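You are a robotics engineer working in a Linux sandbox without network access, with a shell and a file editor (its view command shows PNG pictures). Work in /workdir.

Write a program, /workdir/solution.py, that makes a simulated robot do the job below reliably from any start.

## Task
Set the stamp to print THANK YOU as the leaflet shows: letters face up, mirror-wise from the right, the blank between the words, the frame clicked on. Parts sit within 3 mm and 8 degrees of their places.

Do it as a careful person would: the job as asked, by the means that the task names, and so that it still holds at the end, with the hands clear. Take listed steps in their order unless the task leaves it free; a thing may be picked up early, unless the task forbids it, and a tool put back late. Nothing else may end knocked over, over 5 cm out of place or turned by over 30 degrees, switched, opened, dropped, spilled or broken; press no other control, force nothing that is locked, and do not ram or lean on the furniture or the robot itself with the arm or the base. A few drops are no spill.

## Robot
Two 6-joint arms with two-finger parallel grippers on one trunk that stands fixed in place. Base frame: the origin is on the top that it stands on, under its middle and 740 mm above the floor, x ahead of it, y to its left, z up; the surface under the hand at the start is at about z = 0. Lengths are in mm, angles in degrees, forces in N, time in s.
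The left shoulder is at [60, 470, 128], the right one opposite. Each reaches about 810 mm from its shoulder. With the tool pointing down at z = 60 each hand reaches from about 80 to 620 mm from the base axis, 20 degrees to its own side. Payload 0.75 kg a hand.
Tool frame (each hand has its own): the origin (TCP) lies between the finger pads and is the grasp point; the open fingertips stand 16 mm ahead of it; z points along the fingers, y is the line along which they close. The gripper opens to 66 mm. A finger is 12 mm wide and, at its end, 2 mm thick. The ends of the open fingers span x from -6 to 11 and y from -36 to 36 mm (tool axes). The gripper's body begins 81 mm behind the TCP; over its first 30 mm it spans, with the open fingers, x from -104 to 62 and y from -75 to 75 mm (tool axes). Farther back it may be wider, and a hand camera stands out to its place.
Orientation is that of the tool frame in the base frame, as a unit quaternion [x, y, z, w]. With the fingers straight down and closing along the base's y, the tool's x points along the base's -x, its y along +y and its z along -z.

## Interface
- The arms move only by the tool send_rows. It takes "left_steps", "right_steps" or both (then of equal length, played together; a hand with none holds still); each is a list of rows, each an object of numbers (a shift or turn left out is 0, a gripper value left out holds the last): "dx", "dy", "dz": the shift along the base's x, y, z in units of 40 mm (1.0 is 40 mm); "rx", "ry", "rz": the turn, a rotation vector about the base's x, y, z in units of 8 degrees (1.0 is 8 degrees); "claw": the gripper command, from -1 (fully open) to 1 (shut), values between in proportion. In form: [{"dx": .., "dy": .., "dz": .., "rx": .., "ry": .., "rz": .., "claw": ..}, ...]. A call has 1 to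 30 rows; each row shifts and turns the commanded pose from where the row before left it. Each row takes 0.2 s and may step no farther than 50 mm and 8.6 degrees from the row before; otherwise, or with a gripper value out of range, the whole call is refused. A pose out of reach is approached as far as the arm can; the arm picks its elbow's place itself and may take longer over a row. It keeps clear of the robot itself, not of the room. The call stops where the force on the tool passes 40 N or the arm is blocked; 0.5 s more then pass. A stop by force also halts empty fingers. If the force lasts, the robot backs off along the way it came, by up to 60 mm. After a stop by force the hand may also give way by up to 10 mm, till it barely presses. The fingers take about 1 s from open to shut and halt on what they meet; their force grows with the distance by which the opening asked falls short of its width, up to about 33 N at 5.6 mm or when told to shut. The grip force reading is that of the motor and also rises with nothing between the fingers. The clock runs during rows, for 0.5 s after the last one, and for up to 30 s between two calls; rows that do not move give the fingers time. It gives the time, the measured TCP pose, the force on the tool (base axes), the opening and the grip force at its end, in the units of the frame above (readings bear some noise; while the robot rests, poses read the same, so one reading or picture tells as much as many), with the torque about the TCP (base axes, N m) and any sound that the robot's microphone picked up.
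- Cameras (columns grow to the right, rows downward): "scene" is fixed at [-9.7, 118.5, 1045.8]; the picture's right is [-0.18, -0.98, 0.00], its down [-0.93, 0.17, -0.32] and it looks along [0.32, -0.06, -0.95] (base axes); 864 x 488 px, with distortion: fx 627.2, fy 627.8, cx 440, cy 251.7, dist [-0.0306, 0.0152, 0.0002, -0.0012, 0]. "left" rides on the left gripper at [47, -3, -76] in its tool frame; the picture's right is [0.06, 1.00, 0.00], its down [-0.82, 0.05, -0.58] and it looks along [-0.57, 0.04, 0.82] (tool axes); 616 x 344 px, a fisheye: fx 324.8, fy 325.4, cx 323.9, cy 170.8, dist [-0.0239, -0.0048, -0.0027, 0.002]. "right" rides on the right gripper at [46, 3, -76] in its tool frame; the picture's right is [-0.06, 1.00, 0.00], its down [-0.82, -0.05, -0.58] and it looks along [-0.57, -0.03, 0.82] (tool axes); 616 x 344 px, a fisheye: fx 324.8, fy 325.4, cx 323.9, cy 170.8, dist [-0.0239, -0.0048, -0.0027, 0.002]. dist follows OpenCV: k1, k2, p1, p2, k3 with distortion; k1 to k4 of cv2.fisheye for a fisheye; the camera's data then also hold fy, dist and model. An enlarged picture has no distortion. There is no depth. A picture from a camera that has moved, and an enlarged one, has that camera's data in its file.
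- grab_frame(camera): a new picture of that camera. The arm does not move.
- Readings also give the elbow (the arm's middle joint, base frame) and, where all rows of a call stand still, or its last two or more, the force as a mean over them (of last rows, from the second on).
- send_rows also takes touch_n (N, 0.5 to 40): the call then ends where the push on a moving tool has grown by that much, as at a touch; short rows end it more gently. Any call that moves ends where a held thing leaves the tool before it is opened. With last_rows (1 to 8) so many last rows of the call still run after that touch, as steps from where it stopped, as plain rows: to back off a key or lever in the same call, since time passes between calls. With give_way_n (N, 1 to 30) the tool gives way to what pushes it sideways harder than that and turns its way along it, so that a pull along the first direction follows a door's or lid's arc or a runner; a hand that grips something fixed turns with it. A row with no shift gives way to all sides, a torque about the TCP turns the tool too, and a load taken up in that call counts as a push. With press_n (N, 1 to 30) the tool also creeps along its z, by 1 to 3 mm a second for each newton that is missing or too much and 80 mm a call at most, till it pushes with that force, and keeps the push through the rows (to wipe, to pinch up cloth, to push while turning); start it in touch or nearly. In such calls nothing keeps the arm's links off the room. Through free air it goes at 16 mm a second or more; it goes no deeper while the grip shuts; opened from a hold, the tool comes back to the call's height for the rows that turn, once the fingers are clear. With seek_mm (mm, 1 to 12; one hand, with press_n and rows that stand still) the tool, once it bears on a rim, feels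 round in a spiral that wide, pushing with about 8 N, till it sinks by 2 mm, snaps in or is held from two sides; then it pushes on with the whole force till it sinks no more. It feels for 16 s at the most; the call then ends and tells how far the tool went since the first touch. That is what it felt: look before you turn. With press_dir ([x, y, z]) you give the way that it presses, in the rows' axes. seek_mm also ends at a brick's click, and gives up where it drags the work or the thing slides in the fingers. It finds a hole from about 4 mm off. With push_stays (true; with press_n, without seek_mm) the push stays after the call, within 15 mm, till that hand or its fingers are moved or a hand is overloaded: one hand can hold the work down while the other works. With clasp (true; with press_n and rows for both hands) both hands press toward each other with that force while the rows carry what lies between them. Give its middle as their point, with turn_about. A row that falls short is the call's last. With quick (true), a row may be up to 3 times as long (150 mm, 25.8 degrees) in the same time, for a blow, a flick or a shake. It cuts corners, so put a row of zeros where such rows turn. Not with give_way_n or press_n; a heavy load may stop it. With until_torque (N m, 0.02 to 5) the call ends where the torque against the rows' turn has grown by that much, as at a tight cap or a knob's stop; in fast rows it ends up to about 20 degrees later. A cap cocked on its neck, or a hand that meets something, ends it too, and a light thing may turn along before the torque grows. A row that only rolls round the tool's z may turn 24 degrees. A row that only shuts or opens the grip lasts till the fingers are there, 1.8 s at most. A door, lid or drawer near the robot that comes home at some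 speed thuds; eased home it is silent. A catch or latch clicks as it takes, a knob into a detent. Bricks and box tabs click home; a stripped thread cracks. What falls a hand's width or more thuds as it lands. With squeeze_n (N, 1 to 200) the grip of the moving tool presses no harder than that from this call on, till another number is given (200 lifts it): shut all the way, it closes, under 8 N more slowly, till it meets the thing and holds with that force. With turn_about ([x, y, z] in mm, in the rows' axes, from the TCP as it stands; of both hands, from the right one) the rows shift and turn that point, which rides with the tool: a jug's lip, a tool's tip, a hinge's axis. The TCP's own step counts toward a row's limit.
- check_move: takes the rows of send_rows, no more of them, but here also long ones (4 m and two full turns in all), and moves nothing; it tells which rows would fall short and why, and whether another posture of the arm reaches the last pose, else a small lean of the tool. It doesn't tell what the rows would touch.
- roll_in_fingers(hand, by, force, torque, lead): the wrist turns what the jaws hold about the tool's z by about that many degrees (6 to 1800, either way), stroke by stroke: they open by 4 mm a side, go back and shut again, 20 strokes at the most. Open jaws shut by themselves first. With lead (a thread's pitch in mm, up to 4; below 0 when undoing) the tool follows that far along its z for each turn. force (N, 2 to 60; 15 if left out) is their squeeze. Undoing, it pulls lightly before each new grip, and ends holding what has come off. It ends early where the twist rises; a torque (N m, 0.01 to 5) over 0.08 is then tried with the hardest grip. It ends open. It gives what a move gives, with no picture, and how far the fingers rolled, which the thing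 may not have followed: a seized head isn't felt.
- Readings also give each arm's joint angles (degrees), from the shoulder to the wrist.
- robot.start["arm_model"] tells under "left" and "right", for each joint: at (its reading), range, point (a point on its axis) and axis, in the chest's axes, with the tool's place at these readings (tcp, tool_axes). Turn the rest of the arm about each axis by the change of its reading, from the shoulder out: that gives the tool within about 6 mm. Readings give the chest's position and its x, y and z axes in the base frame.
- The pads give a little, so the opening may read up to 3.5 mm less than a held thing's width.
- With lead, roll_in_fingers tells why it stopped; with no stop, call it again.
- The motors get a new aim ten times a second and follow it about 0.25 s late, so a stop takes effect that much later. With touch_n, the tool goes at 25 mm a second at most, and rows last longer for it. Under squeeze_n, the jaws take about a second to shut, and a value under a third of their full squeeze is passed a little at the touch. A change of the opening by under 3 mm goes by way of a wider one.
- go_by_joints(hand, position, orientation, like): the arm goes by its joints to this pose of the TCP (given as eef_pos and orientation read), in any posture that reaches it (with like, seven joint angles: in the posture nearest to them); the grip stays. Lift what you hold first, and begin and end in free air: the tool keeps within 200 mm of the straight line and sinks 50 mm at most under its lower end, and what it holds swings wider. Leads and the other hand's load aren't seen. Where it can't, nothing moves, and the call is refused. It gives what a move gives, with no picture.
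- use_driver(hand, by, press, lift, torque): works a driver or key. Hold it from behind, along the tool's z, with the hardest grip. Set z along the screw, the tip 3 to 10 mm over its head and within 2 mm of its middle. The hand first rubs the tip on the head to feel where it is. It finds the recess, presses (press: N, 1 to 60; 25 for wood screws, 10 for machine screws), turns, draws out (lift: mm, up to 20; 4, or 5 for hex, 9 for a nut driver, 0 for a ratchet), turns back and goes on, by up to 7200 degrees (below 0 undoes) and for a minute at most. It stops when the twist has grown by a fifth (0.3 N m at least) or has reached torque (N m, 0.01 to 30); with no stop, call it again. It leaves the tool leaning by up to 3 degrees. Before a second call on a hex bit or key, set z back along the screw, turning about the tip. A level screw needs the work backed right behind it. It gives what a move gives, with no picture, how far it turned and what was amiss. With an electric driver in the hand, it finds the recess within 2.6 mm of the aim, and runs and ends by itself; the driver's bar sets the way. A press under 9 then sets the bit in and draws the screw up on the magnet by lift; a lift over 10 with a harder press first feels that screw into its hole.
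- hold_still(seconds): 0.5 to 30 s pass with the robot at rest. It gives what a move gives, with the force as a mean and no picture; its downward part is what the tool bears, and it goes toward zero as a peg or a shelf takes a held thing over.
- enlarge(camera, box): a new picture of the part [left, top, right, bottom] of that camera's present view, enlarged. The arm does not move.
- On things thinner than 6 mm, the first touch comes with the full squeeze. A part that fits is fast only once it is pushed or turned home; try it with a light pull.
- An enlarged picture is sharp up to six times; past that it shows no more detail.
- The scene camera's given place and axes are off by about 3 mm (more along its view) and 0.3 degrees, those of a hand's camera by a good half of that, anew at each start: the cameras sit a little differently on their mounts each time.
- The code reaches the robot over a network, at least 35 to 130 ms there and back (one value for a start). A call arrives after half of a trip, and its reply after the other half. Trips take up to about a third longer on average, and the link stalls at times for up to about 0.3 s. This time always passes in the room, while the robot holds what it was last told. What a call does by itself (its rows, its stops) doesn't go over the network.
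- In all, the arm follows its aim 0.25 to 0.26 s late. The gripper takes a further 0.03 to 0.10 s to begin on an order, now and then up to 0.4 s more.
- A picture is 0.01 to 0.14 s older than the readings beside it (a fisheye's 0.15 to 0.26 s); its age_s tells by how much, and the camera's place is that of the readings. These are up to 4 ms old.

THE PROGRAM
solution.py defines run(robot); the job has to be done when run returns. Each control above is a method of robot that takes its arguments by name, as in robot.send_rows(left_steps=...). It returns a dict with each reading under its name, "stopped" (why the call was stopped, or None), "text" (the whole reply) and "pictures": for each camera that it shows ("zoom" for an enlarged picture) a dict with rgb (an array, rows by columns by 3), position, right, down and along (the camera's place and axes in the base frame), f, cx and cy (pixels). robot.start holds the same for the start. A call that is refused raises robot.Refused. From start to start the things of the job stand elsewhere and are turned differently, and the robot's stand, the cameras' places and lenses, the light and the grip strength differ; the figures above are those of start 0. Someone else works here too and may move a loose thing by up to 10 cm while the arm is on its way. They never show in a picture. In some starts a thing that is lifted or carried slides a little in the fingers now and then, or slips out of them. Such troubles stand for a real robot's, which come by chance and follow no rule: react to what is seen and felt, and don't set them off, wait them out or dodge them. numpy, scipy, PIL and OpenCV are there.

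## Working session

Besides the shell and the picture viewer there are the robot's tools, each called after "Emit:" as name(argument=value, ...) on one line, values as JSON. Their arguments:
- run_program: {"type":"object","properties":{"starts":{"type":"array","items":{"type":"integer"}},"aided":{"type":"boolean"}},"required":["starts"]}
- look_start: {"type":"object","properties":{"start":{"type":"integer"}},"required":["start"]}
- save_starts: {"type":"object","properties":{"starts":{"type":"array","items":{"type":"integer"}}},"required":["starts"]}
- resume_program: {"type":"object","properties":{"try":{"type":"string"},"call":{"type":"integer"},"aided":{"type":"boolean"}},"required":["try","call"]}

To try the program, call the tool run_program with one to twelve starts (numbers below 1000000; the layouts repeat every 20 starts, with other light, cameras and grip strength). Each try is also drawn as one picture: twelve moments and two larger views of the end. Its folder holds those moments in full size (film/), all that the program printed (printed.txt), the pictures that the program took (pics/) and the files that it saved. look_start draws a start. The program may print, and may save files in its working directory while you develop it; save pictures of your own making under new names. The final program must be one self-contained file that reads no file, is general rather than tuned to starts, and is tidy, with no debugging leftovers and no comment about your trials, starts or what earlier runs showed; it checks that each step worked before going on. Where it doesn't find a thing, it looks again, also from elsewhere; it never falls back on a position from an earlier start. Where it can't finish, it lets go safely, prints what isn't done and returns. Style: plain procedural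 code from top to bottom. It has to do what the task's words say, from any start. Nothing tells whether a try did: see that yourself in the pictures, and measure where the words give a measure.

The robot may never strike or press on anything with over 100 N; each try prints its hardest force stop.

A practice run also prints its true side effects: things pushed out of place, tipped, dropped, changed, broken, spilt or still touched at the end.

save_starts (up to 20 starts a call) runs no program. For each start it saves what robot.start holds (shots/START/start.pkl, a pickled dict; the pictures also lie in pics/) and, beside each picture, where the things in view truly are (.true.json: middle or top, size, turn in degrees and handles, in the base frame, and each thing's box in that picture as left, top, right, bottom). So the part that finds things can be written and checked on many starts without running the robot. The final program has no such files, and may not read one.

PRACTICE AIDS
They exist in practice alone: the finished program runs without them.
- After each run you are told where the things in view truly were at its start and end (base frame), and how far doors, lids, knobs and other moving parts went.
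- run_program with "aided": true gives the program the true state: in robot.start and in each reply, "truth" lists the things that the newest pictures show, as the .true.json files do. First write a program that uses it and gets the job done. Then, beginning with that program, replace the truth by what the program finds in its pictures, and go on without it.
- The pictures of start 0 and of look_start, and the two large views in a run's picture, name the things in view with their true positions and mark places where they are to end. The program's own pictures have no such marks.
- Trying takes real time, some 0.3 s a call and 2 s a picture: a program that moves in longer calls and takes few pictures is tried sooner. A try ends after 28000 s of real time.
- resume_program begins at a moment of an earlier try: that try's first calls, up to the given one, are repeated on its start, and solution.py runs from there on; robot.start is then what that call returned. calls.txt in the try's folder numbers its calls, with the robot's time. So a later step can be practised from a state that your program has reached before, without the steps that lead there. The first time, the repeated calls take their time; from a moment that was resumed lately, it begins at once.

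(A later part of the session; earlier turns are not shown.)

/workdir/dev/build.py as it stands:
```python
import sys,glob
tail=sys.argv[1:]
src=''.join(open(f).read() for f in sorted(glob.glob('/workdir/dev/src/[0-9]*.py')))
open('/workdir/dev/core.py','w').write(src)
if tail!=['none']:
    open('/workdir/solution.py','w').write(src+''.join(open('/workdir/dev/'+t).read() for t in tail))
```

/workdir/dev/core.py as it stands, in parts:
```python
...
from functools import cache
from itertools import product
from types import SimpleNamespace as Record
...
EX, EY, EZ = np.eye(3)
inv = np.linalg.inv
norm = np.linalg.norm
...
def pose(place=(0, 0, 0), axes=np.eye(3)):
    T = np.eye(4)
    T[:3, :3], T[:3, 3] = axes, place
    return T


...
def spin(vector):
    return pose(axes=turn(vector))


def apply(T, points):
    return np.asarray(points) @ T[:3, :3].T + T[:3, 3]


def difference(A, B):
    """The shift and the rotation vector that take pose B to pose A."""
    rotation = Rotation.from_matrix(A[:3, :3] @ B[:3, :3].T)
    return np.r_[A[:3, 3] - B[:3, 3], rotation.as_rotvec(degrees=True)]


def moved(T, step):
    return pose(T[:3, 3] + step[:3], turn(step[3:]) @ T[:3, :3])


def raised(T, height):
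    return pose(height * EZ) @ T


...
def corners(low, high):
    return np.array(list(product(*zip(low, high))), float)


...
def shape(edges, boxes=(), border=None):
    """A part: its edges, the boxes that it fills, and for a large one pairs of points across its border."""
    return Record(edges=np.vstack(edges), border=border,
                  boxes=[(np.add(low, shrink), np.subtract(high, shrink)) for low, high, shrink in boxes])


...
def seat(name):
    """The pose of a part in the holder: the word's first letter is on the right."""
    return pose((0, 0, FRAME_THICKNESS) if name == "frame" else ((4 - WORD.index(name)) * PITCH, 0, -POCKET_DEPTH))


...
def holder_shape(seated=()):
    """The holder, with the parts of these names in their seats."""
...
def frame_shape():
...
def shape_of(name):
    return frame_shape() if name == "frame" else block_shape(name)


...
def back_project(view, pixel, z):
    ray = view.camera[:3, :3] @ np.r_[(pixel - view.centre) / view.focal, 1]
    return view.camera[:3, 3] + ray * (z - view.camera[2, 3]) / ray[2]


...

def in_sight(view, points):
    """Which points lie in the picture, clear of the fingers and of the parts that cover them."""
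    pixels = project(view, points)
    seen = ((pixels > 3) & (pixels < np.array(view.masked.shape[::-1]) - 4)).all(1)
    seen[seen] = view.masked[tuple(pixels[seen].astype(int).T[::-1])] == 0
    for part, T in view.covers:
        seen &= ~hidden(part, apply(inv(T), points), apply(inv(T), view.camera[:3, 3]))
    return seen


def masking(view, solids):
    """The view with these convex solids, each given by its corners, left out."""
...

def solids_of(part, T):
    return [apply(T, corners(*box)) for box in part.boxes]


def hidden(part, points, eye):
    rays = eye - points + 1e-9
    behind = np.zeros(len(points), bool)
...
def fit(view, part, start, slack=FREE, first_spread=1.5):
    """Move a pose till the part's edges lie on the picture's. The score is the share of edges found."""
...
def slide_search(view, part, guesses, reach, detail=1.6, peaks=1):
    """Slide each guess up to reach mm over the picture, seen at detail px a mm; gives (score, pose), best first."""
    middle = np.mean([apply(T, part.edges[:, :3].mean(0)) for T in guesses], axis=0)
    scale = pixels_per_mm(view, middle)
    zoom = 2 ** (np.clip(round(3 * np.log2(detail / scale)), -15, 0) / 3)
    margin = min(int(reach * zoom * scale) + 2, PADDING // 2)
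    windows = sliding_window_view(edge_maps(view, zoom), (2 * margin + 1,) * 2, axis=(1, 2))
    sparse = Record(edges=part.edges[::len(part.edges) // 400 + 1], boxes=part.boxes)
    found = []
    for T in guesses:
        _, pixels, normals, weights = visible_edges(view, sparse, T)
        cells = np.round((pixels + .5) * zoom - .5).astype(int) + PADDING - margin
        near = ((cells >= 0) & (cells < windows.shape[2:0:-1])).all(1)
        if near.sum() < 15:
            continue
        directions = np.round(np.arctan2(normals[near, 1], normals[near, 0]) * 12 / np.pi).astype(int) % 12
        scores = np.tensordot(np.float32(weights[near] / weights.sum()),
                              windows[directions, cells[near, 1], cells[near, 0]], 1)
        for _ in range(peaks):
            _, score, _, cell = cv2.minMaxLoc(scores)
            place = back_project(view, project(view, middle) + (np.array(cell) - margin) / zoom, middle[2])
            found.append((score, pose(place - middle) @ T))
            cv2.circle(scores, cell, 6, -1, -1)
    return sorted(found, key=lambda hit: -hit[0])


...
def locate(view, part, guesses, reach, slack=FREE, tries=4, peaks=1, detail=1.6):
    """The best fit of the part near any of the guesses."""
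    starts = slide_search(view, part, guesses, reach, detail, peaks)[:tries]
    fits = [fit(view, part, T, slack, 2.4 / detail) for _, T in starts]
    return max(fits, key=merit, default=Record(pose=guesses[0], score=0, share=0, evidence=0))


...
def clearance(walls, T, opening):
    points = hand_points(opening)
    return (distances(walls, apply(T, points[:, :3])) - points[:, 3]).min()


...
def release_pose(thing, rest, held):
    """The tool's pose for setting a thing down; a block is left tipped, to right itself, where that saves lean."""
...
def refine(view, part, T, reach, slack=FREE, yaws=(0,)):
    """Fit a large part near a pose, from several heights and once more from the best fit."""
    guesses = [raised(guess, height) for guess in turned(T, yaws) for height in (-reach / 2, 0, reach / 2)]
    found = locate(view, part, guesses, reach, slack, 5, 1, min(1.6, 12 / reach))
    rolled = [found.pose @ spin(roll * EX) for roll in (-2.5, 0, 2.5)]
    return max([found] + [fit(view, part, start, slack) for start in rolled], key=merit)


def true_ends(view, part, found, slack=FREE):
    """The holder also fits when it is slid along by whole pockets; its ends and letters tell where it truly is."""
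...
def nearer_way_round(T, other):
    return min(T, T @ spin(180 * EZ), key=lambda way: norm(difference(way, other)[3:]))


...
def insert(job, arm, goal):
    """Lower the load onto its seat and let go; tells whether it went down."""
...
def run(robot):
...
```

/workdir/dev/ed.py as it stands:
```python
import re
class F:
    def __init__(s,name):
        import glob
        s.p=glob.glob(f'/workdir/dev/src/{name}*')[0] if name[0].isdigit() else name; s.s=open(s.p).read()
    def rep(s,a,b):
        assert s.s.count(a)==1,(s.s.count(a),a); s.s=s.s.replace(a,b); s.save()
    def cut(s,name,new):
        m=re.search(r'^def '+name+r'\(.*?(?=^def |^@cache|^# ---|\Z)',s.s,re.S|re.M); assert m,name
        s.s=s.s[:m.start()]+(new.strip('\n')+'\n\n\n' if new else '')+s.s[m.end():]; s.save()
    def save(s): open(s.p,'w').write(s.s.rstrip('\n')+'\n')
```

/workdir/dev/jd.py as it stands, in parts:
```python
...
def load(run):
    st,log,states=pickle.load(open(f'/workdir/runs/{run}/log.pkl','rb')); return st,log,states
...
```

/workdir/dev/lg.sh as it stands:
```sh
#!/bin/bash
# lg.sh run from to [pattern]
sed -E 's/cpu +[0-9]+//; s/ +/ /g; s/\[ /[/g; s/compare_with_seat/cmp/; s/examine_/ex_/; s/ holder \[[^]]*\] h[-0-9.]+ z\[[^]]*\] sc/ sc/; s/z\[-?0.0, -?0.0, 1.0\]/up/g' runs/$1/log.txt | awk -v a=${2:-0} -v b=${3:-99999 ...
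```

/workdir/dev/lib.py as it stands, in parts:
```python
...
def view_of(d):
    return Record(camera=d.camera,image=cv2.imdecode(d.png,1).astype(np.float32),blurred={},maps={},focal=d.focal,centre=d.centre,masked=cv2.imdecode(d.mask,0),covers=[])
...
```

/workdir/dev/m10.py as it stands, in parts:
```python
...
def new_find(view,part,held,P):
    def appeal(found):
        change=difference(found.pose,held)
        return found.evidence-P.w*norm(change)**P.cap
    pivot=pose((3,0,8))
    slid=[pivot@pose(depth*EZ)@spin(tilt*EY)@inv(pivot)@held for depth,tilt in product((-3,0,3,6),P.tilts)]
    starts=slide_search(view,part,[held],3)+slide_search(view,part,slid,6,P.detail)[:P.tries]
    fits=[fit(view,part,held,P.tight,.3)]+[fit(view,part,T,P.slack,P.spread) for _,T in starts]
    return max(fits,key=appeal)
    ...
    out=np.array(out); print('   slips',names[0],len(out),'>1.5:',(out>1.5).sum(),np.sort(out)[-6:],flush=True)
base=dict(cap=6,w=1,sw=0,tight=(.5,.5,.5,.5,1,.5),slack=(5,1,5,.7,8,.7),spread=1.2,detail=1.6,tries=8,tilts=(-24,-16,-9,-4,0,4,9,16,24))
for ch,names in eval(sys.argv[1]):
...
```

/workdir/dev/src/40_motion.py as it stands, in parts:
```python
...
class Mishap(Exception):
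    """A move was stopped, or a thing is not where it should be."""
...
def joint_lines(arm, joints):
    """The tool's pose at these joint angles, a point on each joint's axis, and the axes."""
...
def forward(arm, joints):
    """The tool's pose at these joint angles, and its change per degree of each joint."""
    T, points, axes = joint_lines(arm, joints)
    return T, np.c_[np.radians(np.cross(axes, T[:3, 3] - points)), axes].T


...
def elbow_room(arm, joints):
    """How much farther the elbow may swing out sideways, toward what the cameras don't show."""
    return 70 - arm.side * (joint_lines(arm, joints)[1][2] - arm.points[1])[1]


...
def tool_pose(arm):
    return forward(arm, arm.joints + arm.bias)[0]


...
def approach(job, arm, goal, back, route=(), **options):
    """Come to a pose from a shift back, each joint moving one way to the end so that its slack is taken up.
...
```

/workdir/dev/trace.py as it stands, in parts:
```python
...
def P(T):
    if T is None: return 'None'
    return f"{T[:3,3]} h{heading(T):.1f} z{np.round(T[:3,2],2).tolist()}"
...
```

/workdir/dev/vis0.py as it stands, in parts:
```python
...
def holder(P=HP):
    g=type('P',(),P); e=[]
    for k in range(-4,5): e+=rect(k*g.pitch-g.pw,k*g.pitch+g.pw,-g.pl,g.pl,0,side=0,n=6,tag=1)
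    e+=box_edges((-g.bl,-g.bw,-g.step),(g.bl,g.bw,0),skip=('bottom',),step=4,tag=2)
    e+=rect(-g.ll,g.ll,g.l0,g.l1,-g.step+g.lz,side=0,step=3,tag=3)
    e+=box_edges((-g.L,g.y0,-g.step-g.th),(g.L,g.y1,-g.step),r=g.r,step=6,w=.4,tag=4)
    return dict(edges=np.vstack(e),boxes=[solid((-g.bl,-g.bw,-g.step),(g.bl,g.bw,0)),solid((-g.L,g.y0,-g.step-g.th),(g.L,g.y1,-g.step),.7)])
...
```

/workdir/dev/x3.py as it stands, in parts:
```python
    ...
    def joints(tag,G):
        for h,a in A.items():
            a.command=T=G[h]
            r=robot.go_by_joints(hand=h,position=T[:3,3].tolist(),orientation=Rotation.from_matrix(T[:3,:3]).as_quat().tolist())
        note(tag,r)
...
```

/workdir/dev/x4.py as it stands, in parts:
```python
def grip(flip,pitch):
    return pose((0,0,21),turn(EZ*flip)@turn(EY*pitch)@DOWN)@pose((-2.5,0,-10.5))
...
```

View /workdir/v/a.png

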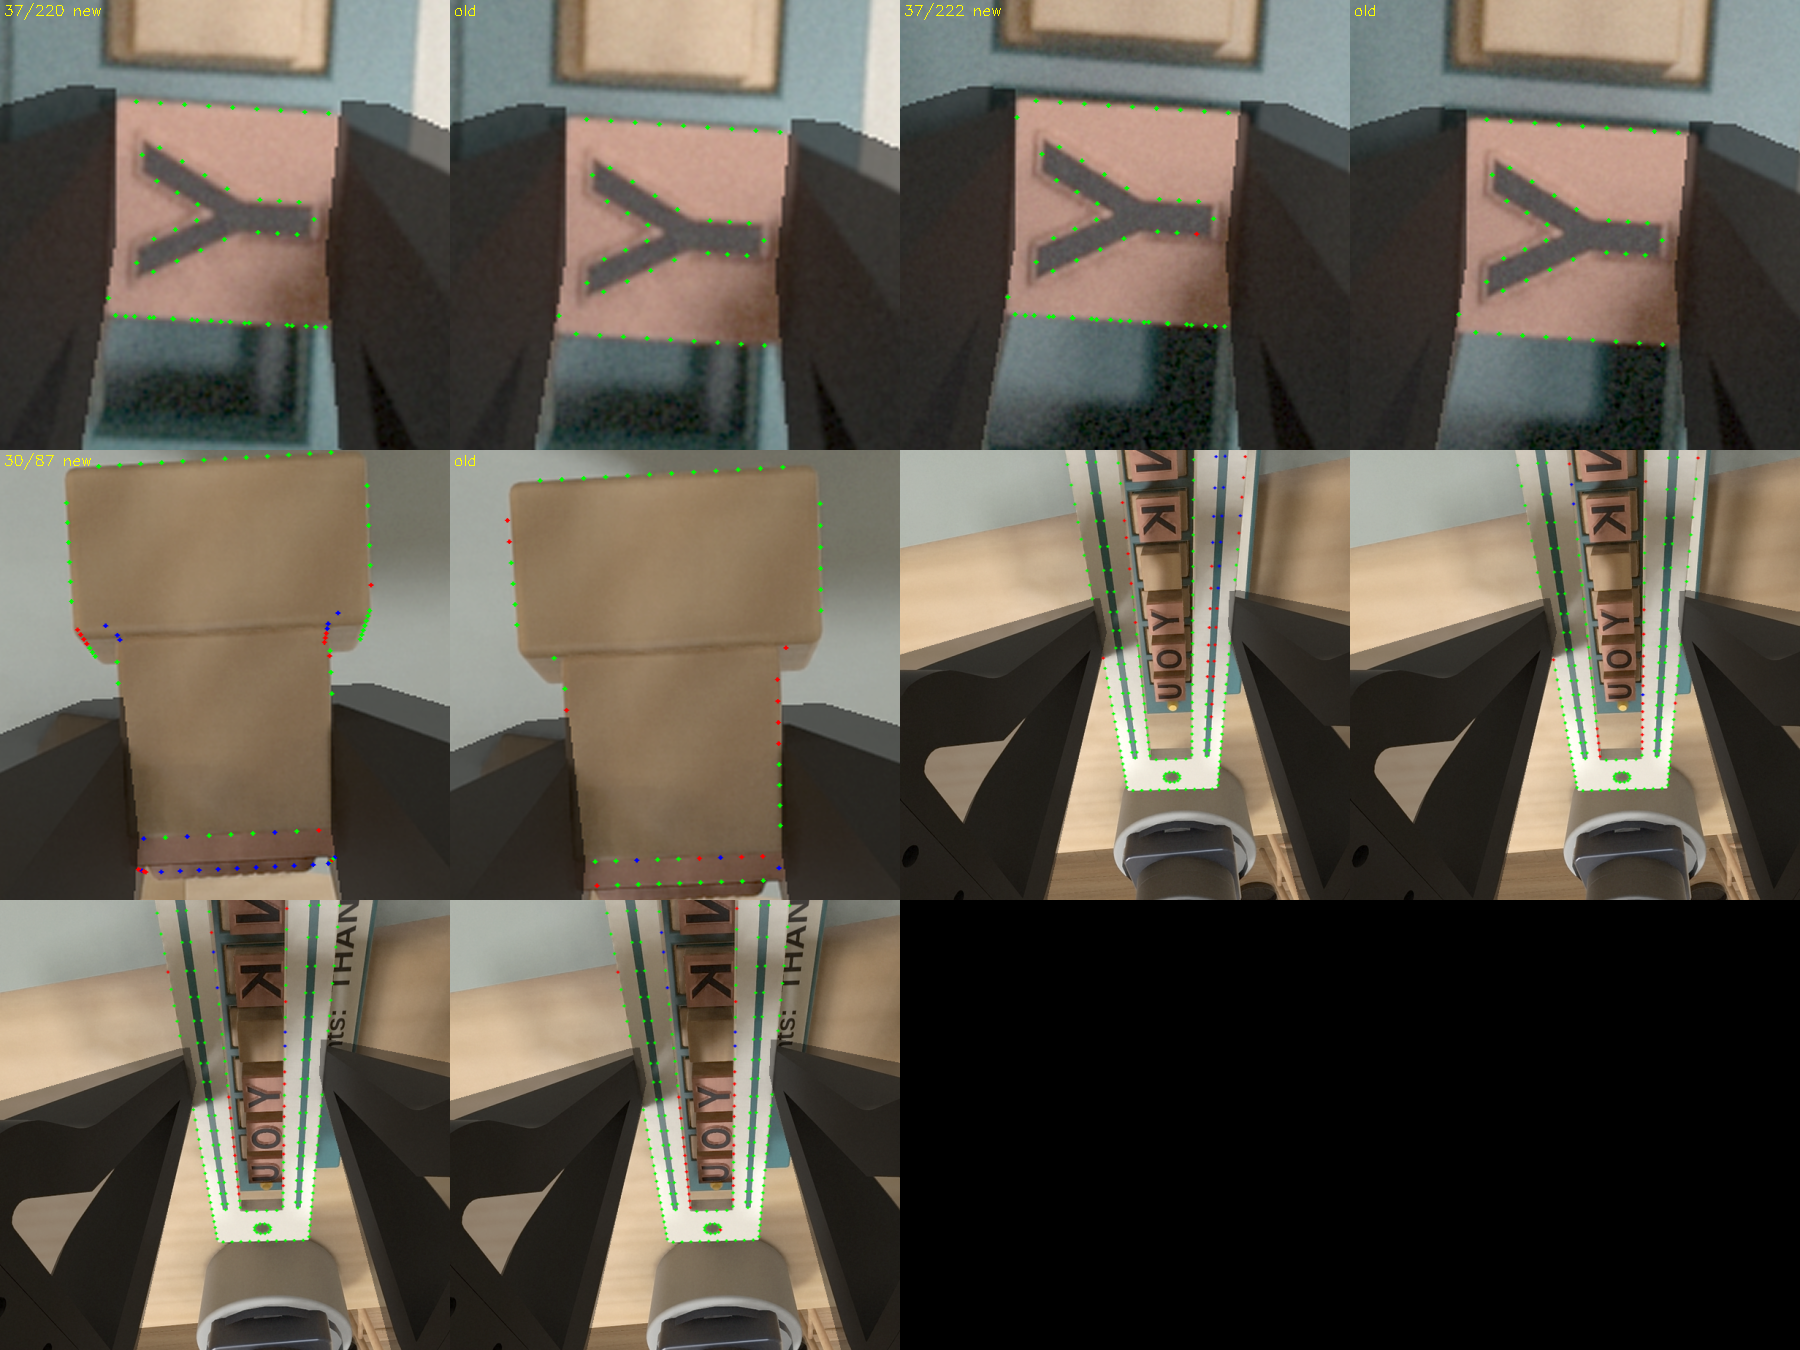

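```bash
cd /workdir; export OMP_NUM_THREADS=1 OPENBLAS_NUM_THREADS=1; python - <<'E'
import sys; sys.path.insert(0,'dev')
from ed import F
f=F('dev/m10.py')
f.rep("return found.evidence-P.w*norm(change)**P.cap","return found.evidence/2+P.sw*found.score-P.w*norm(change)**P.cap")
f.rep("""    starts=slide_search(view,part,[held],3)+slide_search(view,part,slid,6,P.detail)[:P.tries]
    fits=[fit(view,part,held,P.tight,.3)]+[fit(view,part,T,P.slack,P.spread) for _,T in starts]""",
"""    starts=slide_search(view,part,slid,6,P.detail)[:P.tries]
    fits=[fit(view,part,held,P.tight,.3),locate(view,part,[held],3,P.near)]+[fit(view,part,T,P.slack) for _,T in starts]""")
f.rep("base=dict(cap=6,w=1,sw=0,tight=(.5,.5,.5,.5,1,.5),slack=(5,1,5,.7,8,.7)","base=dict(cap=.5,w=2,sw=25,tight=(.5,.5,.5,.5,.5,.5),near=(3,3,3,2,1,2),slack=(5,2,5,2,8,2)")
E
(python dev/m10.py "[({},['blank']),(dict(w=1.5),['blank']),({},['frame'])]" > /tmp/a.txt & python dev/m10.py "[({},['T','H','A','K','Y','O',None])]" > /tmp/b.txt; wait); cat /tmp/a.txt /tmp/b.txt | sed "s/{'cap.*} rms/rms/" | cut -c1-200
```

```text
{}
34 141 blank [0.1 0.5] [0.1 0.5] [0.1 0.5] [0.2 0.6] [0.2 0.6] [0.2 0.6] [0.2 0.6] [0.2 0.6] [0.2 0.6] [-2.4 -2.1]
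37 200 blank [-0.5  2.5] [-0.   0.1] [0.  0.1] [-0.  0.]
rms [0.28, 0.11, 0.51, 0.43, 0.72, 0.23] max [2.4 0.7 2.5 1.8 2.1 0.7] low 0
   slips blank 60 >1.5: 4 [1.4 1.5 2.2 3.9 4.  4.4]
{'w': 1.5}
33 188 blank [-0.1 -0.3] [-0.2 -0.9] [-0.2 -0.9] [-0.1 -0.5] [-0.1 -0.5] [0.  1.4] [0.  0.1] [ 0.5 -0.8] [0. 0.] [0.  0.1] [0.  0.1] [0.  0.1] [0.  1.7] [-0.  -0.1] [-0. -0.] [-0.1  3.7] [0.  0.1] [ 0
34 141 blank [0.1 0.5] [0.1 0.5] [0.1 0.5] [0.2 0.6] [0.2 0.6] [0.2 0.6] [0.2 0.6] [0.2 0.6] [0.2 0.6] [-2.4 -2.1]
37 200 blank [-0.5  2.5] [-0.   0.1] [0.  0.1] [-0.  0.]
rms [0.29, 0.12, 0.65, 0.39, 0.85, 0.29] max [2.4 0.7 3.7 1.8 2.7 1.4] low 0
   slips blank 60 >1.5: 3 [1.1 1.4 1.5 2.2 3.9 4. ]
{}
36 281 frame [0.3 2.1] [0.3 2.1] [ 0. -0.] [ 0.1 -0. ] [ 0.1 -0.1] [ 0.1 -0. ]
rms [0.14, 0.1, 0.42, 0.16, 0.79, 0.25] max [0.3 0.5 2.1 0.4 3.9 1.3] low 0
   slips frame 44 >1.5: 2 [0.2 0.2 0.4 0.5 2.1 2.1]
{}
30 87 A [2.3 1.9]
rms [0.2, 0.08, 0.28, 0.23, 1.11, 0.12] max [ 2.3  0.8  1.9  2.4 18.8  1.2] low 0
   slips T 82 >1.5: 2 [0.7 0.8 1.1 1.2 2.2 2.3]
```

```bash
cd /workdir; export OMP_NUM_THREADS=1 OPENBLAS_NUM_THREADS=1; python - <<'E'
import sys; sys.path.insert(0,'dev')
from ed import F
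f=F('70')
f.cut('find_load','''
def find_load(job, arm, view):
    """See how the load sits in the fingers, taking only strong signs for a slip; tells whether it was seen."""
    if arm.opening < arm.grip.width - 5:
        raise Mishap("the fingers are empty")
    tool, part, pivot = tool_pose(arm), shape_of(arm.load.name), pose((3, 0, 8))
    view = altered(view, camera=arm.mount, covers=[(cover, inv(tool) @ T) for cover, T in view.covers])
    slid = [pivot @ pose(depth * EZ) @ spin(tilt * EY) @ inv(pivot) @ arm.held
            for depth, tilt in product((-3, 0, 3, 6), (-24, -16, -9, -4, 0, 4, 9, 16, 24))]
    fits = [fit(view, part, arm.held, (.5,) * 6, .3), locate(view, part, [arm.held], 3, (3, 3, 3, 2, 1, 2))]
    fits += [fit(view, part, T, (5, 2, 5, 2, 8, 2)) for _, T in slide_search(view, part, slid, 6)[:8]]
    found = max(fits, key=lambda one: one.evidence + 50 * one.score - 4 * norm(difference(one.pose, arm.held)) ** .5)
    if found.score > .55:
        arm.held = found.pose
    arm.load.pose = tool @ arm.held
    return found.score > .55
''')
f=F('30')
f.rep('''def project(view, points):''','''def altered(view, **changes):
    return Record(**{**vars(view), **changes})


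def project(view, points):''')
f.rep('''    return Record(**{**vars(view), "masked": masked, "maps": {}, "covers": []})''','''    return altered(view, masked=masked, maps={}, covers=[])''')
E
python dev/build.py none; cat > dev/m12.py <<'E'
from lib import *
np.set_printoptions(precision=1,suppress=True,linewidth=200)
L=[Record(**d) for f in sorted(glob.glob('/workdir/dev/load_013*.pkl')) for d in pickle.load(open(f,'rb'))[1]]
S={}
for d in L:
    v=view_of(d); part=shape_of(d.name); goal=nearer_way_round(d.holder@seat(d.name),d.before)
    v.covers=[(holder_shape(d.seated),d.holder)]
    a=fit(v,part,goal,(1,1,1,1,1,1),.8); b=locate(v,part,[raised(goal,h) for h in (0,5,10)],2,(3,)*6)
    ea,eb=[difference(inv(d.holder)@f.pose,inv(d.holder)@goal) for f in (a,b)]
    S.setdefault(d.name,[]).append(round(a.score,2))
    if norm(ea[:3]-eb[:3])>1 or min(a.score,b.score)<.7 or d.name=='frame': print(d.run[-2:],d.n,d.name,'direct',round(a.score,2),round(a.evidence),ea,'located',round(b.score,2),round(b.evidence),eb)
for k,v in S.items(): print(k,np.sort(v).tolist())
E
python dev/m12.py
```

```text
28 224 frame direct 0.87 95 [ 0.1 -0.2  1.2  0.1  0.1  0. ] located 0.88 97 [-0.  -0.3  1.8 -0.  -0.3  0. ]
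29 61 H direct 0.82 40 [-0.  -0.4  0.1  0.2 -0.1 -0.1] located 0.58 23 [-2.9  0.3  7.6  0.8  2.   0.3]
29 146 blank direct 0.26 -7 [ 0.3 -0.2  0.1  0.1  0.1 -0. ] located 0.32 -6 [-0.4  0.8  5.2  0.6  0.4  0.1]
29 286 frame direct 0.85 91 [ 0.1 -0.   1.6  0.1 -0.   0.3] located 0.88 97 [-0.3 -0.1  2.3  0.3 -0.6  0.2]
30 261 frame direct 0.9 99 [-0.1 -0.   0.6 -0.1 -0.2 -0.1] located 0.91 99 [-0.  -0.   0.7 -0.3 -0.1 -0.1]
31 240 frame direct 0.86 109 [-0.3  0.4  1.  -0.1 -0.2 -0.1] located 0.87 112 [-0.5  0.4  1.5 -0.3  0.  -0.1]
32 309 frame direct 0.9 100 [-0.3 -0.1  0.8  0.   0.6  0. ] located 0.89 100 [-0.3 -0.2  1.   0.1  0.5 -0. ]
33 317 frame direct 0.85 88 [ 0.5  0.1  1.3 -0.   0.1  0.1] located 0.86 91 [ 0.6  0.1  2.  -0.1 -0.3  0.1]
34 279 frame direct 0.89 117 [-0.4  0.3  0.4 -0.3  0.6  0.1] located 0.9 119 [-0.2  0.3  0.5 -1.   0.6  0.1]
35 267 frame direct 0.84 104 [-0.2  0.1  1.4  0.  -0.4  0.1] located 0.87 111 [-0.3 -0.   2.4  0.3  0.1  0.2]
36 295 frame direct 0.88 96 [ 0.1 -0.1  1.   0.2  0.2 -0.2] located 0.88 97 [ 0.1 -0.2  1.3  0.4  0.  -0.2]
37 213 blank direct 0.65 8 [-0.  -0.2 -0.1  0.1  0.   0. ] located 0.86 15 [ 0.1 -0.1 -2.1  0.1  0.3  0.2]
37 281 frame direct 0.86 109 [ 0.   0.2  0.3 -0.2 -0.7 -0.1] located 0.87 109 [-0.3  0.2  0.4 -0.5 -0.8 -0.1]
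39 264 blank direct 0.76 17 [-0.1 -0.4  0.2  0.1 -0.1 -0. ] located 0.72 17 [-0.6 -0.3  1.3  0.3  0.2  0.2]
39 347 frame direct 0.87 92 [-0.1  0.1  1.4  0.1 -0.1 -0.3] located 0.88 94 [-0.2  0.1  1.8  0.2  0.1 -0.3]
T [0.8, 0.86, 0.87, 0.87, 0.89, 0.91, 0.92, 0.93, 0.94, 0.95, 0.95, 0.96]
H [0.82, 0.85, 0.86, 0.87, 0.87, 0.88, 0.89, 0.9, 0.9, 0.9, 0.91, 0.92]
A [0.82, 0.85, 0.86, 0.87, 0.89, 0.9, 0.91, 0.91, 0.92, 0.94, 0.95]
N [0.85, 0.87, 0.88, 0.89, 0.89, 0.9, 0.91, 0.92, 0.93, 0.94, 0.95]
K [0.84, 0.84, 0.87, 0.88, 0.91, 0.91, 0.91, 0.92, 0.93, 0.93, 0.94]
blank [0.26, 0.65, 0.73, 0.76, 0.81, 0.82, 0.83, 0.83, 0.85, 0.88, 0.9, 0.91]
Y [0.82, 0.86, 0.88, 0.89, 0.89, 0.9, 0.91, 0.92, 0.92, 0.93, 0.94]
O [0.81, 0.85, 0.9, 0.91, 0.92, 0.92, 0.92, 0.92, 0.93, 0.93, 0.94]
U [0.81, 0.84, 0.85, 0.87, 0.89, 0.89, 0.89, 0.9, 0.91, 0.92, 0.93]
frame [0.84, 0.85, 0.85, 0.86, 0.86, 0.87, 0.87, 0.88, 0.89, 0.9, 0.9]
```

```bash
cd /workdir; export OMP_NUM_THREADS=1 OPENBLAS_NUM_THREADS=1; python - <<'E'
import sys; sys.path.insert(0,'dev')
from ed import F
f=F('70')
f.rep('''    found = locate(view, part, [raised(job.holder @ goal, height) for height in (0, 5, 10)], 2, (3, 3, 3, 3, 3, 3))
    thing.pose = found.pose
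    if found.score > .55:''','''    guesses = [raised(job.holder @ goal, height) for height in (0, 5, 10)]
    found = max(fit(view, part, guesses[0], (1,) * 6, .8), locate(view, part, guesses, 2, (3,) * 6), key=merit)
    thing.pose = found.pose
    if found.score > .6:''')
E
python dev/build.py none; ls -t dev/k*.py | head -3; cat dev/k8.py; python - <<'E'
import sys; sys.path.insert(0,'dev')
from lib import *
H=pickle.load(open('dev/hcases.pkl','rb')); print(type(H),len(H)); 
for d in (H if isinstance(H,list) else H.values()): print({k:(v if not isinstance(v,np.ndarray) else v.shape) for k,v in (d if isinstance(d,dict) else vars(d)).items()})
for f in sorted(glob.glob('dev/hold_013*')):
    H=pickle.load(open(f,'rb')); print(f,len(H))
print({k:(v if not isinstance(v,np.ndarray) else v.shape) for k,v in H[0].items()})
E
```

```text
dev/k8.py
dev/k7.py
dev/k6.py
"""collect update_holder / find_load inputs by replay"""
from lib import *
import core
def pack(v): return dict(png=cv2.imencode('.png',v.image.astype(np.uint8))[1],mask=cv2.imencode('.png',v.masked)[1],camera=v.camera,focal=v.focal,centre=v.centre)
uh=core.update_holder
def spy(job,view,wide,*a):
    d=dict(pack(view),run=run,n=job.robot.n,T=job.holder.copy(),wide=wide,a=a,seated=job.seated,board=job.board,res=None,load=[(x.load.name,x.load.pose) for x in job.arms if x.load]); out.append(d)
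    uh(job,view,wide,*a); d['res']=job.holder.copy()
core.update_holder=spy
for run in sys.argv[1:]:
    out=[]; st,log,states=runlog(run); ends=[k for k,s in states[1:]]+[len(log)]
    for (k,s),e in zip(states,ends):
        if e-k>4 and not any(kw.get('camera')=='scene' for nm,kw,r in log[k:e]):
            try: rerun(run,e)
            except AssertionError as x: print('diverged',run,k,x)
    pickle.dump(out,open(f'hold_{run}.pkl','wb')); print(run,len(out),flush=True)
<class 'list'> 5Traceback (most recent call last):
  File "<stdin>", line 4, in <module>
TypeError: vars() argument must have __dict__ attribute
```

```bash
cd /workdir; export OMP_NUM_THREADS=1 OPENBLAS_NUM_THREADS=1; cat dev/k7.py | head -40; python - <<'E'
import sys; sys.path.insert(0,'dev')
from lib import *
np.set_printoptions(precision=1,suppress=True,linewidth=200)
for f in sorted(glob.glob('dev/hold_013*')):
    H=pickle.load(open(f,'rb')); print(f,len(H),[(d['n'],d['wide'],d['load'] and d['load'][0][0]) for d in H if d['res'] is None])
    for d in H:
        if d['res'] is not None:
            ch=difference(d['res'],d['T'])
            if norm(ch[3:])>2.5 or (not d['wide'] and norm(ch[:3])>3) or norm(ch[:3])>10: print('   ',d['n'],d['wide'],ch)
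E
```

```text
from lib import *
import core
np.set_printoptions(precision=1,suppress=True,linewidth=200)
uh=core.update_holder; cases=[]
def spy(job,view,wide,*a):
    spy.last=(view,holder_shape(job.seated),job.holder.copy(),wide,a); return uh(job,view,wide,*a)
core.update_holder=spy
for run,n in (('013_start32',242),('013_start34',249),('013_start35',241),('013_start36',90),('013_start36',165)):
    job,e=rerun(run,n); v,part,T,wide,a=spy.last; cases.append((run,n,v,T,wide,a,job.seated))
pickle.dump(cases,open('hcases.pkl','wb'))
ims=[]
for run,n,v,T,wide,a,seated in cases:
    part=holder_shape(seated); sl=a[0] if a else (10,10,10,1,1,5); F=[]
    for reach,yaws in ((4,(0,)),(9,(-3,0,3)),(22,(-6,-3,0,3,6))):
        f=refine(v,part,T,reach,sl,yaws); F.append(f); print(run,n,wide,reach,'%.2f %.2f ev%.0f'%(f.score,f.share,f.evidence),difference(inv(T)@f.pose,np.eye(4)))
    f=true_ends(v,part,max(F,key=merit),sl); print('  ends %.2f'%f.score,difference(inv(T)@f.pose,np.eye(4)))
    ims.append(draw(v,[(part,f.pose)],600))
sheet(ims,3)
dev/hold_013_start28.pkl 58 []
dev/hold_013_start30.pkl 61 []
dev/hold_013_start32.pkl 82 [(242, True, 'U')]
dev/hold_013_start33.pkl 67 []
dev/hold_013_start34.pkl 67 [(249, False, 'frame')]
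dev/hold_013_start35.pkl 63 [(241, True, 'frame')]
dev/hold_013_start36.pkl 67 [(90, False, []), (165, False, 'blank')]
    120 False [-1.9  1.3 -2.2  0.4  0.5  0.1]
    122 False [ 1.9 -1.3  2.2 -0.4 -0.5 -0.1]
    136 False [1.7 1.1 2.6 0.4 0.5 0.2]
    287 False [-1.1  0.6 -0.9  2.  -1.6  0.2]
dev/hold_013_start38.pkl 18 []
    46 False [-1.4  0.2 -0.5 -0.  -2.6 -0.1]
    50 False [-0.4 -0.7 -1.  -1.3 -2.2 -0. ]
```

```bash
cd /workdir; export OMP_NUM_THREADS=1 OPENBLAS_NUM_THREADS=1; python - <<'E'
import sys; sys.path.insert(0,'dev')
from ed import F
f=F('30')
f.rep('''    middle = np.mean([apply(T, part.edges[:, :3].mean(0)) for T in guesses], axis=0)
    scale''','''    points = np.vstack([apply(T, part.edges[::9, :3]) for T in guesses[::len(guesses) // 12 + 1]])
    middle = np.average(points, axis=0, weights=in_picture(view, project(view, points)) + 1e-3)
    scale''')
f.rep('''def in_sight(view, points):''','''def in_picture(view, pixels):
    return ((pixels > 3) & (pixels < np.array(view.masked.shape[::-1]) - 4)).all(1)


def in_sight(view, points):''')
f.rep('''    seen = ((pixels > 3) & (pixels < np.array(view.masked.shape[::-1]) - 4)).all(1)
''','''    seen = in_picture(view, pixels)
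''')
f.cut('solids_of','''
def solids_of(part, T):
    """The part's boxes in short pieces, so that those behind the camera can be left out."""
    return [apply(T, corners((x0, *low[1:]), (x1, *high[1:])))
            for low, high in part.boxes for x0, x1 in pairwise(np.linspace(low[0], high[0], 9))]
''')
F('10').rep("from itertools import product","from itertools import pairwise, product")
E
python dev/build.py none; cat > dev/m13.py <<'E'
from lib import *
np.set_printoptions(precision=1,suppress=True,linewidth=200)
H=[Record(**d) for f in sorted(glob.glob('/workdir/dev/hold_013*')) for d in pickle.load(open(f,'rb'))]
def hview(d):
    v=view_of(d)
    if d.load and d.load[0][0]=='frame': v=masking(v,solids_of(frame_shape(),d.load[0][1]))
    return v
if __name__=='__main__':
  for d in H:
    if d.res is None:
        v=hview(d); part=holder_shape(d.seated); sl=d.a[0] if d.a else (10,10,10,1,1,5); T=d.T
        for reach,yaws in ((4,(0,)),(9,(-3,0,3)),(22,(-6,-3,0,3,6))):
            f=refine(v,part,T,reach,sl,yaws); print(d.run,d.n,d.wide,reach,'%.2f %.2f ev%.0f'%(f.score,f.share,f.evidence),difference(inv(T)@f.pose,np.eye(4)))
        rocked=[moved(T,np.r_[0,0,h,t*ax]) for h in (-4,0,4) for t in (-6,-3,3,6) for ax in (d.board[:3,0],d.board[:3,1])]
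        f=locate(v,part,rocked,8,(10,10,10,3,3,5),8);print('   rocked','%.2f %.2f ev%.0f'%(f.score,f.share,f.evidence),difference(inv(T)@f.pose,np.eye(4)))
E
python dev/m13.py
```

```text
013_start32 242 True 4 0.44 0.23 ev5 [-5.4  3.1 -1.5 -0.2 -0.1 -0.1]
013_start32 242 True 9 0.80 0.17 ev40 [ 9.2  2.8 -2.1  0.5  0.4 -0.2]
013_start32 242 True 22 0.79 0.17 ev39 [ 9.1  2.9 -2.4  0.6  0.5 -0.2]
   rocked 0.79 0.17 ev39 [ 9.1  2.9 -2.5  0.7  0.6 -0.2]
013_start34 249 False 4 0.79 0.39 ev65 [ 0.2 -0.1  0.2  0.   0.  -0. ]
013_start34 249 False 9 0.79 0.39 ev65 [ 0.2 -0.1  0.2  0.   0.  -0. ]
013_start34 249 False 22 0.71 0.37 ev50 [-0.6  0.   1.2  0.5 -0.4  0.1]
   rocked 0.74 0.39 ev57 [-0.4  0.2  1.6  0.4  0.7 -0.2]
013_start35 241 True 4 0.20 0.47 ev-50 [ 4.   4.9  3.2 -0.1 -0.  -0.1]
013_start35 241 True 9 0.20 0.44 ev-51 [-6.5 -8.  -5.5 -2.5  0.3 -1.8]
013_start35 241 True 22 0.20 0.56 ev-58 [-16.3   2.4 -10.1   2.9   0.2   6.3]
   rocked 0.21 0.43 ev-38 [ 3.6  7.3 -3.9 -0.2 -6.2 -0. ]
013_start36 90 False 4 0.50 0.51 ev19 [-0.8 -0.1 -0.8  0.1  0.   0.3]
013_start36 90 False 9 0.49 0.51 ev19 [-0.8 -0.1 -0.8  0.1  0.   0.3]
013_start36 90 False 22 0.52 0.51 ev25 [ 2.5 -0.9 -4.5  0.   0.   0.8]
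   rocked 0.81 0.51 ev84 [ 1.5  0.1  1.3 -0.3  4.6 -0. ]
013_start36 165 False 4 0.51 0.31 ev17 [ 2.  -0.9 -2.3  0.3 -0.2 -1.3]
013_start36 165 False 9 0.47 0.31 ev12 [-5.3  0.5  1.6  0.9  0.6 -2.1]
013_start36 165 False 22 0.46 0.33 ev11 [-12.    0.   -0.3   0.7  -0.4  -1.6]
   rocked 0.80 0.33 ev66 [-2.1 -0.4 -0.7  0.5 -4.6 -0.1]
```

```bash
cd /workdir; export OMP_NUM_THREADS=1 OPENBLAS_NUM_THREADS=1; python - <<'E'
import sys; sys.path.insert(0,'dev')
from ed import F
f=F('70')
f.cut('update_holder','''
def update_holder(job, view, wide, slack=(10, 10, 10, 1, 1, 5)):
    """Fit the holder near its known pose, or rocked over the board's edge; a wide view tells its pockets apart."""
    part, T = holder_shape(job.seated), job.holder
    found = refine(view, part, T, 9, slack, (-3, 0, 3)) if wide else refine(view, part, T, 4, slack)
    if found.score < .7:
        rocked = [moved(T, np.r_[height * EZ, tilt * axis])
                  for height, tilt, axis in product((-4, 0, 4), (-6, -3, 3, 6), job.board[:3, :2].T)]
        found = max(found, refine(view, part, T, 22 if wide else 8, slack, (-6, -3, 0, 3, 6)),
                    locate(view, part, rocked, 8, (10, 10, 10, 3, 3, 5), 8), key=merit)
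    if wide:
        found = true_ends(view, part, found, slack)
    if found.score < .58:
        raise Mishap("the holder is not where it was")
    job.holder = found.pose
''')
E
python dev/build.py none; cat > dev/m14.py <<'E'
from m13 import *
import core,sys
k=int(sys.argv[1]); rng=np.random.default_rng(k); S=[]
for d in H[k::2]:
    if d.res is None: continue
    v=hview(d); job=Record(holder=d.T,seated=d.seated,board=d.board)
    try: update_holder(job,v,d.wide,*d.a)
    except Mishap: print(d.run,d.n,'MISHAP'); continue
    part=holder_shape(d.seated); c=back_project(v,v.centre,d.res[2,3]); c=apply(inv(d.res),c); c=np.r_[np.clip(c[0],-80,80),0,0]
    e=apply(inv(d.res)@job.holder,c)-c; a,b=[fit(v,part,T,(.01,)*6,.15) for T in (job.holder,d.res)]; S.append(a.score)
    if norm(e)>.8: print(d.run,d.n,d.wide,e,difference(job.holder,d.res)[3:],'new %.2f old %.2f'%(a.score,b.score))
print(np.sort(S)[:10].round(2).tolist())
E
(python dev/m14.py 0 > /tmp/a.txt & python dev/m14.py 1 > /tmp/b.txt; wait); cat /tmp/a.txt /tmp/b.txt
```

```text
013_start32 58 False [-0.4  0.2  0.9] [-1.  -0.4  0. ] new 0.80 old 0.66
013_start32 136 False [ 0.5 -0.1 -0.6] [ 0.2 -0.2 -0. ] new 0.71 old 0.67
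013_start34 120 True [-2.   0.   1.1] [-0.8 -0.1  0. ] new 0.71 old 0.86
013_start34 141 True [ 2.9  0.  -1.3] [1. 0. 0.] new 0.89 old 0.75
013_start34 243 True [ 1.2 -0.  -1.9] [-0.2  0.3  0.2] new 0.74 old 0.72
013_start34 275 False [-0.9 -0.1 -1. ] [0.6 0.7 0.1] new 0.68 old 0.70
[0.63, 0.65, 0.66, 0.67, 0.68, 0.68, 0.68, 0.69, 0.69, 0.69]
013_start32 138 False [ 0.5 -0.1 -0.7] [ 0.4 -0.4 -0.2] new 0.71 old 0.67
013_start36 61 False [-0.1 -0.1 -2.2] [-0.2  2.5 -0.2] new 0.81 old 0.66
[0.64, 0.65, 0.67, 0.68, 0.68, 0.68, 0.69, 0.69, 0.69, 0.69]
```

```bash
cd /workdir; export OMP_NUM_THREADS=1 OPENBLAS_NUM_THREADS=1; python - <<'E'
import sys; sys.path.insert(0,'dev')
from ed import F
f=F('40')
f.rep('''def elbow_room(arm, joints):
    """How much farther the elbow may swing out sideways, toward what the cameras don't show."""
    return 70 - arm.side * (joint_lines(arm, joints)[1][2] - arm.points[1])[1]
''','''def leeway(arm, joints):
    """How far the elbow is from swinging out to where no camera looks, and the wrist from being straight."""
    return min(70 - arm.side * (joint_lines(arm, joints)[1][2] - arm.points[1])[1], 2 * (joints[4] - 10))
''')
f.rep("    inside &= elbow_room(arm, joints) > 2 * margin\n","    inside &= leeway(arm, joints) > 2 * margin\n")
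f.rep('''        gap = min(min(clearance(walls, forward(arm, joints)[0], 40), elbow_room(arm, joints)) for joints in across)
''','''        gap = min([clearance(walls, forward(arm, joints)[0], 40) for joints in across]
                  + [leeway(arm, joints) for joints in out[1:] + across + back])
''')
f=F('70')
f.rep('''    approach(job, arm, raised(release_pose(thing, rest, arm.held)[0], -1), 15 * EZ)
''','''    for _ in range(3):
        if approach(job, arm, raised(release_pose(thing, rest, arm.held)[0], -1), 15 * EZ) < 4.5:
            break
''')
E
python dev/build.py none; head -22 runs/013_start39/log.txt | cut -c1-150; bash dev/lg.sh 013_start39 40 225 'inspect|ex_block|search_f|move_on|survey|None' | cut -c1-130 | head -70
```

```text
[  6    4.3s cpu    3] survey 
[ 21    4.3s cpu   47] holder [288.  -30.7  35.3] h-89.8 z[0.01, 0.0, 1.0]
[ 21    4.3s cpu   47] frame frame [388.6 -37.4  14.3] h89.8 z[-0.01, 0.01, 1.0] cl0.00 sc0.00
[ 21    4.3s cpu   47] leaflet [513.5 -40.6  -0. ] h-87.3 z[-0.87, -0.04, 0.5]
[ 21    4.3s cpu   47] board [338.6 -32.1   9. ] h90.2 z[0.0, 0.0, 1.0]
[ 21    4.3s cpu   47]    N [208.  127.1   7.2] h-140.8 z[-1.0, 0.02, 0.0] cl0.51 sc0.98
[ 21    4.3s cpu   47]    A [ 373.7 -177.1    9. ] h-48.0 z[0.0, 0.0, 1.0] cl0.85 sc1.08
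[ 21    4.3s cpu   47]    L [ 338.9 -241.5    9. ] h94.5 z[0.0, 0.0, 1.0] cl0.82 sc1.12
[ 21    4.3s cpu   47]    E [ 274.1 -292.     9. ] h-83.6 z[0.0, 0.0, 1.0] cl0.81 sc1.13
[ 21    4.3s cpu   47]    O [ 449.7 -151.6    9. ] h57.2 z[0.0, 0.0, 1.0] cl0.83 sc1.17
[ 21    4.3s cpu   47]    K [431.9  21.8   9. ] h152.0 z[0.0, 0.0, 1.0] cl0.96 sc1.17
[ 21    4.3s cpu   47]    T [206.1 -53.3   0. ] h166.9 z[0.0, 0.0, 1.0] cl1.00 sc1.18
[ 21    4.3s cpu   47] = survey 
[ 21    4.3s cpu   47] calibrate_arm right
[ 23   56.8s cpu   48] = calibrate_arm bias [ 2.1 -0.8  1.4 -4.6 -1.9 -1.7] mount [ 45.4   1.5 -75.7]
[ 23   56.8s cpu   48] calibrate_arm left
[ 27   65.4s cpu   49] = calibrate_arm bias [-0.6  0.7 -1.3  1.8  1.5 -0.4] mount [ 48.1  -0.8 -79.1]
[ 27   65.4s cpu   49] move_on T [206.1 -53.3   0. ] h166.9 z[0.0, 0.0, 1.0] cl1.00 sc1.18
[ 27   65.4s cpu   49]   = plan_move right cost 11 seat True grip [ 3.   0.  32.2] h180.0 z[0.0, 0.0, -1.0] tool [203.2 -52.6  32.2] h-13.1 z[-0.0, -0
[ 30   77.0s cpu   49]   = approach [-0.1  0.6 -1. ]
[ 31   77.0s cpu   49]   = examine_block T [205.9 -54.    0.5] h167.7 z[0.0, 0.0, 1.0] cl1.00 sc1.12 bias [ 2.3 -0.9  1.8 -4.9 -2.3 -1.5]
[ 32   79.9s cpu   49]     = approach [ 0.7 -0.7 -0.4]
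[46 102.3s ] inspect N [208. 127.1 7.2] h-140.8 z[-1.0, 0.02, 0.0] cl0.51 sc0.98
[50 110.5s ] = ex_block N [206.8 126.4 9.3] h1.5 z[-1.0, 0.02, -0.04] cl1.00 sc0.93 bias [-0.6 0.7 -1.3 1.8 1.5 -0.4]
[50 110.5s ] search_further [array([460. , 341.7, 0. ])]
[50 110.5s ] survey_again 
[54 119.7s ] survey 
[67 119.7s ] None [407.7 290. 7.2] h-37.8 z[0.55, 0.84, -0.0] cl0.00 sc0.81
[69 153.4s ] = search_further 
[69 153.4s ] move_on H [121.7 214.5 0. ] h158.3 up cl1.00 sc1.17
[72 161.5s ] = ex_block H [123.2 214.9 0.1] h158.8 up cl1.00 sc1.16 bias [-0.5 0.5 -1. 1.8 1.3 -0.2]
[87 184.5s ] move_on A [373.7 -177.1 9. ] h-48.0 up cl0.85 sc1.09
[91 193.8s ] = ex_block A [372.7 -175.5 8.4] h-48.1 up cl1.00 sc1.14 bias [2.1 -0.9 1.7 -4.9 -2.2 -1.7]
[109 218.2s ] move_on N [208. 127.3 7.2] h-145.5 z[-1.0, 0.02, 0.0] cl1.00 sc1.01
[114 239.8s ] = ex_block N [206.5 127.8 5.7] h-114.0 z[-1.0, 0.03, 0.01] cl1.00 sc0.87 bias [-0.5 0.5 -1. 1.8 1.3 -0.2]
[121 254.6s ] move_on N [147.2 0. 0. ] h-150.0 up cl1.00 sc0.87
[125 266.3s ] = ex_block N [151.1 0.1 0.8] h-149.9 up cl1.00 sc1.14 bias [2.3 -0.8 1.8 -4.6 -2.2 -1.5]
[141 290.7s ] move_on K [431.9 21.8 9. ] h152.0 up cl0.96 sc1.17
[145 310.3s ] = ex_block K [431.8 22.5 8.7] h152.2 z[-0.01, 0.0, 1.0] cl1.00 sc1.15 bias [-0.5 0.5 -1. 1.8 1.4 -0.1]
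[152 324.1s ] move_on K [147.2 -69.3 0. ] h90.0 up cl1.00 sc1.15
[156 333.7s ] = ex_block K [147. -71.4 0.1] h89.8 up cl1.00 sc1.19 bias [2.4 -0.6 1.5 -4.7 -2.1 -1.5]
[169 355.7s ] inspect None [407.7 290. 7.2] h-37.8 z[0.55, 0.84, -0.0] cl0.00 sc0.81
[173 365.1s ] = ex_block L [409.8 291.2 7.3] h5.9 z[0.54, 0.84, 0.0] cl1.00 sc0.84 bias [-0.3 0.5 -0.9 1.8 1.6 0.1]
[173 365.1s ] search_further [array([340. , 68.3, 0. ])]
[175 369.0s ] = search_further 
[175 369.0s ] inspect L [337.4 -237.8 9. ] h93.6 up cl0.36 sc1.13
[179 385.7s ] = ex_block L [337.1 -237.7 8.3] h93.8 up cl1.00 sc1.09 bias [2.4 -0.6 1.3 -4.7 -2. -1.5]
[179 385.7s ] inspect None [385.2 -425.1 12.6] h-3.3 z[-0.06, -0.98, -0.19] cl0.00 sc0.82
[181 389.7s ] = ex_block None bias [2.4 -0.6 1.3 -4.7 -2. -1.5]
[181 389.7s ] inspect None [390.7 -301.9 21.6] h-3.1 z[-0.05, -0.98, -0.19] cl0.00 sc0.79
[183 391.9s ] = ex_block None bias [2.4 -0.6 1.3 -4.7 -2. -1.5]
[183 391.9s ] inspect None [392.2 -274.6 21.6] h-3.2 z[-0.06, -0.98, -0.19] cl0.00 sc0.77
[185 395.5s ] = ex_block None bias [2.4 -0.6 1.3 -4.7 -2. -1.5]
[185 395.5s ] search_further [array([460. , -68.3, 0. ])]
[187 398.2s ] = search_further 
[187 398.2s ] move_on blank [336.6 326. 0. ] h101.2 up cl0.09 sc0.82
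[191 419.9s ] = ex_block U [336.2 320.5 0.4] h99.8 z[0.0, -0.01, 1.0] cl1.00 sc1.18 bias [-0.6 0.3 -0.4 1.6 1.5 0.1]
[191 419.9s ] inspect K [273.1 238.9 9. ] h81.8 up cl0.23 sc0.83
[193 422.2s ] = ex_block S [272.9 235.3 8.9] h-98.6 z[0.0, -0.01, 1.0] cl1.00 sc1.19 bias [-0.7 0.1 -0.2 1.5 1.4 0. ]
[193 422.2s ] inspect None [199.3 277.6 0. ] h29.6 up cl0.00 sc0.77
[195 424.4s ] = ex_block None bias [-0.7 0.1 -0.2 1.5 1.4 0. ]
[195 424.4s ] inspect None [272.6 134.2 21.6] h-152.4 z[-0.46, 0.87, -0.19] cl0.00 sc0.74
[197 432.1s ] = ex_block None bias [-0.7 0.1 -0.2 1.5 1.4 0. ]
[197 432.1s ] search_further [array([340. , -68.3, 0. ])]
[199 435.2s ] = search_further 
[199 435.2s ] inspect None [288.4 -433.9 0. ] h0.8 up cl0.00 sc0.75
[203 451.2s ] = ex_block None bias [2.4 -0.6 1.3 -4.7 -2. -1.5]
[203 451.2s ] inspect None [281.4 -320.8 9. ] h-0.4 up cl0.00 sc0.74
[205 455.3s ] = ex_block None bias [2.4 -0.6 1.3 -4.7 -2. -1.5]
[205 455.3s ] search_further [array([340., 205., 0.])]
[209 462.1s ] = search_further 
[209 462.1s ] inspect None [408.4 295.3 7.2] h-17.6 z[0.55, 0.84, 0.0] cl0.00 sc0.85
[211 472.5s ] = ex_block blank [408.4 295.2 7.2] h72.0 z[0.54, 0.84, 0.01] cl0.30 sc0.77 bias [-0.7 0.1 -0.2 1.6 1.4 -0. ]
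[211 472.5s ] move_on blank [408.4 295.2 7.2] h72.0 z[0.54, 0.84, 0.01] cl0.30 sc0.77
[213 488.0s ] = ex_block blank [408. 295.3 7.2] h-93.7 z[0.54, 0.84, -0.0] cl1.00 sc0.93 bias [-0.7 0.1 -0.2 1.5 1.4 0.1]
[221 507.8s ] move_on blank [147.2 0. 0. ] h-90.0 up cl1.00 sc0.93
[225 518.4s ] = ex_block blank [146.3 1.4 0.4] h-91.7 up cl1.00 sc0.88 bias [2.3 -0.5 1.4 -4.7 -1.9 -1.5]
```

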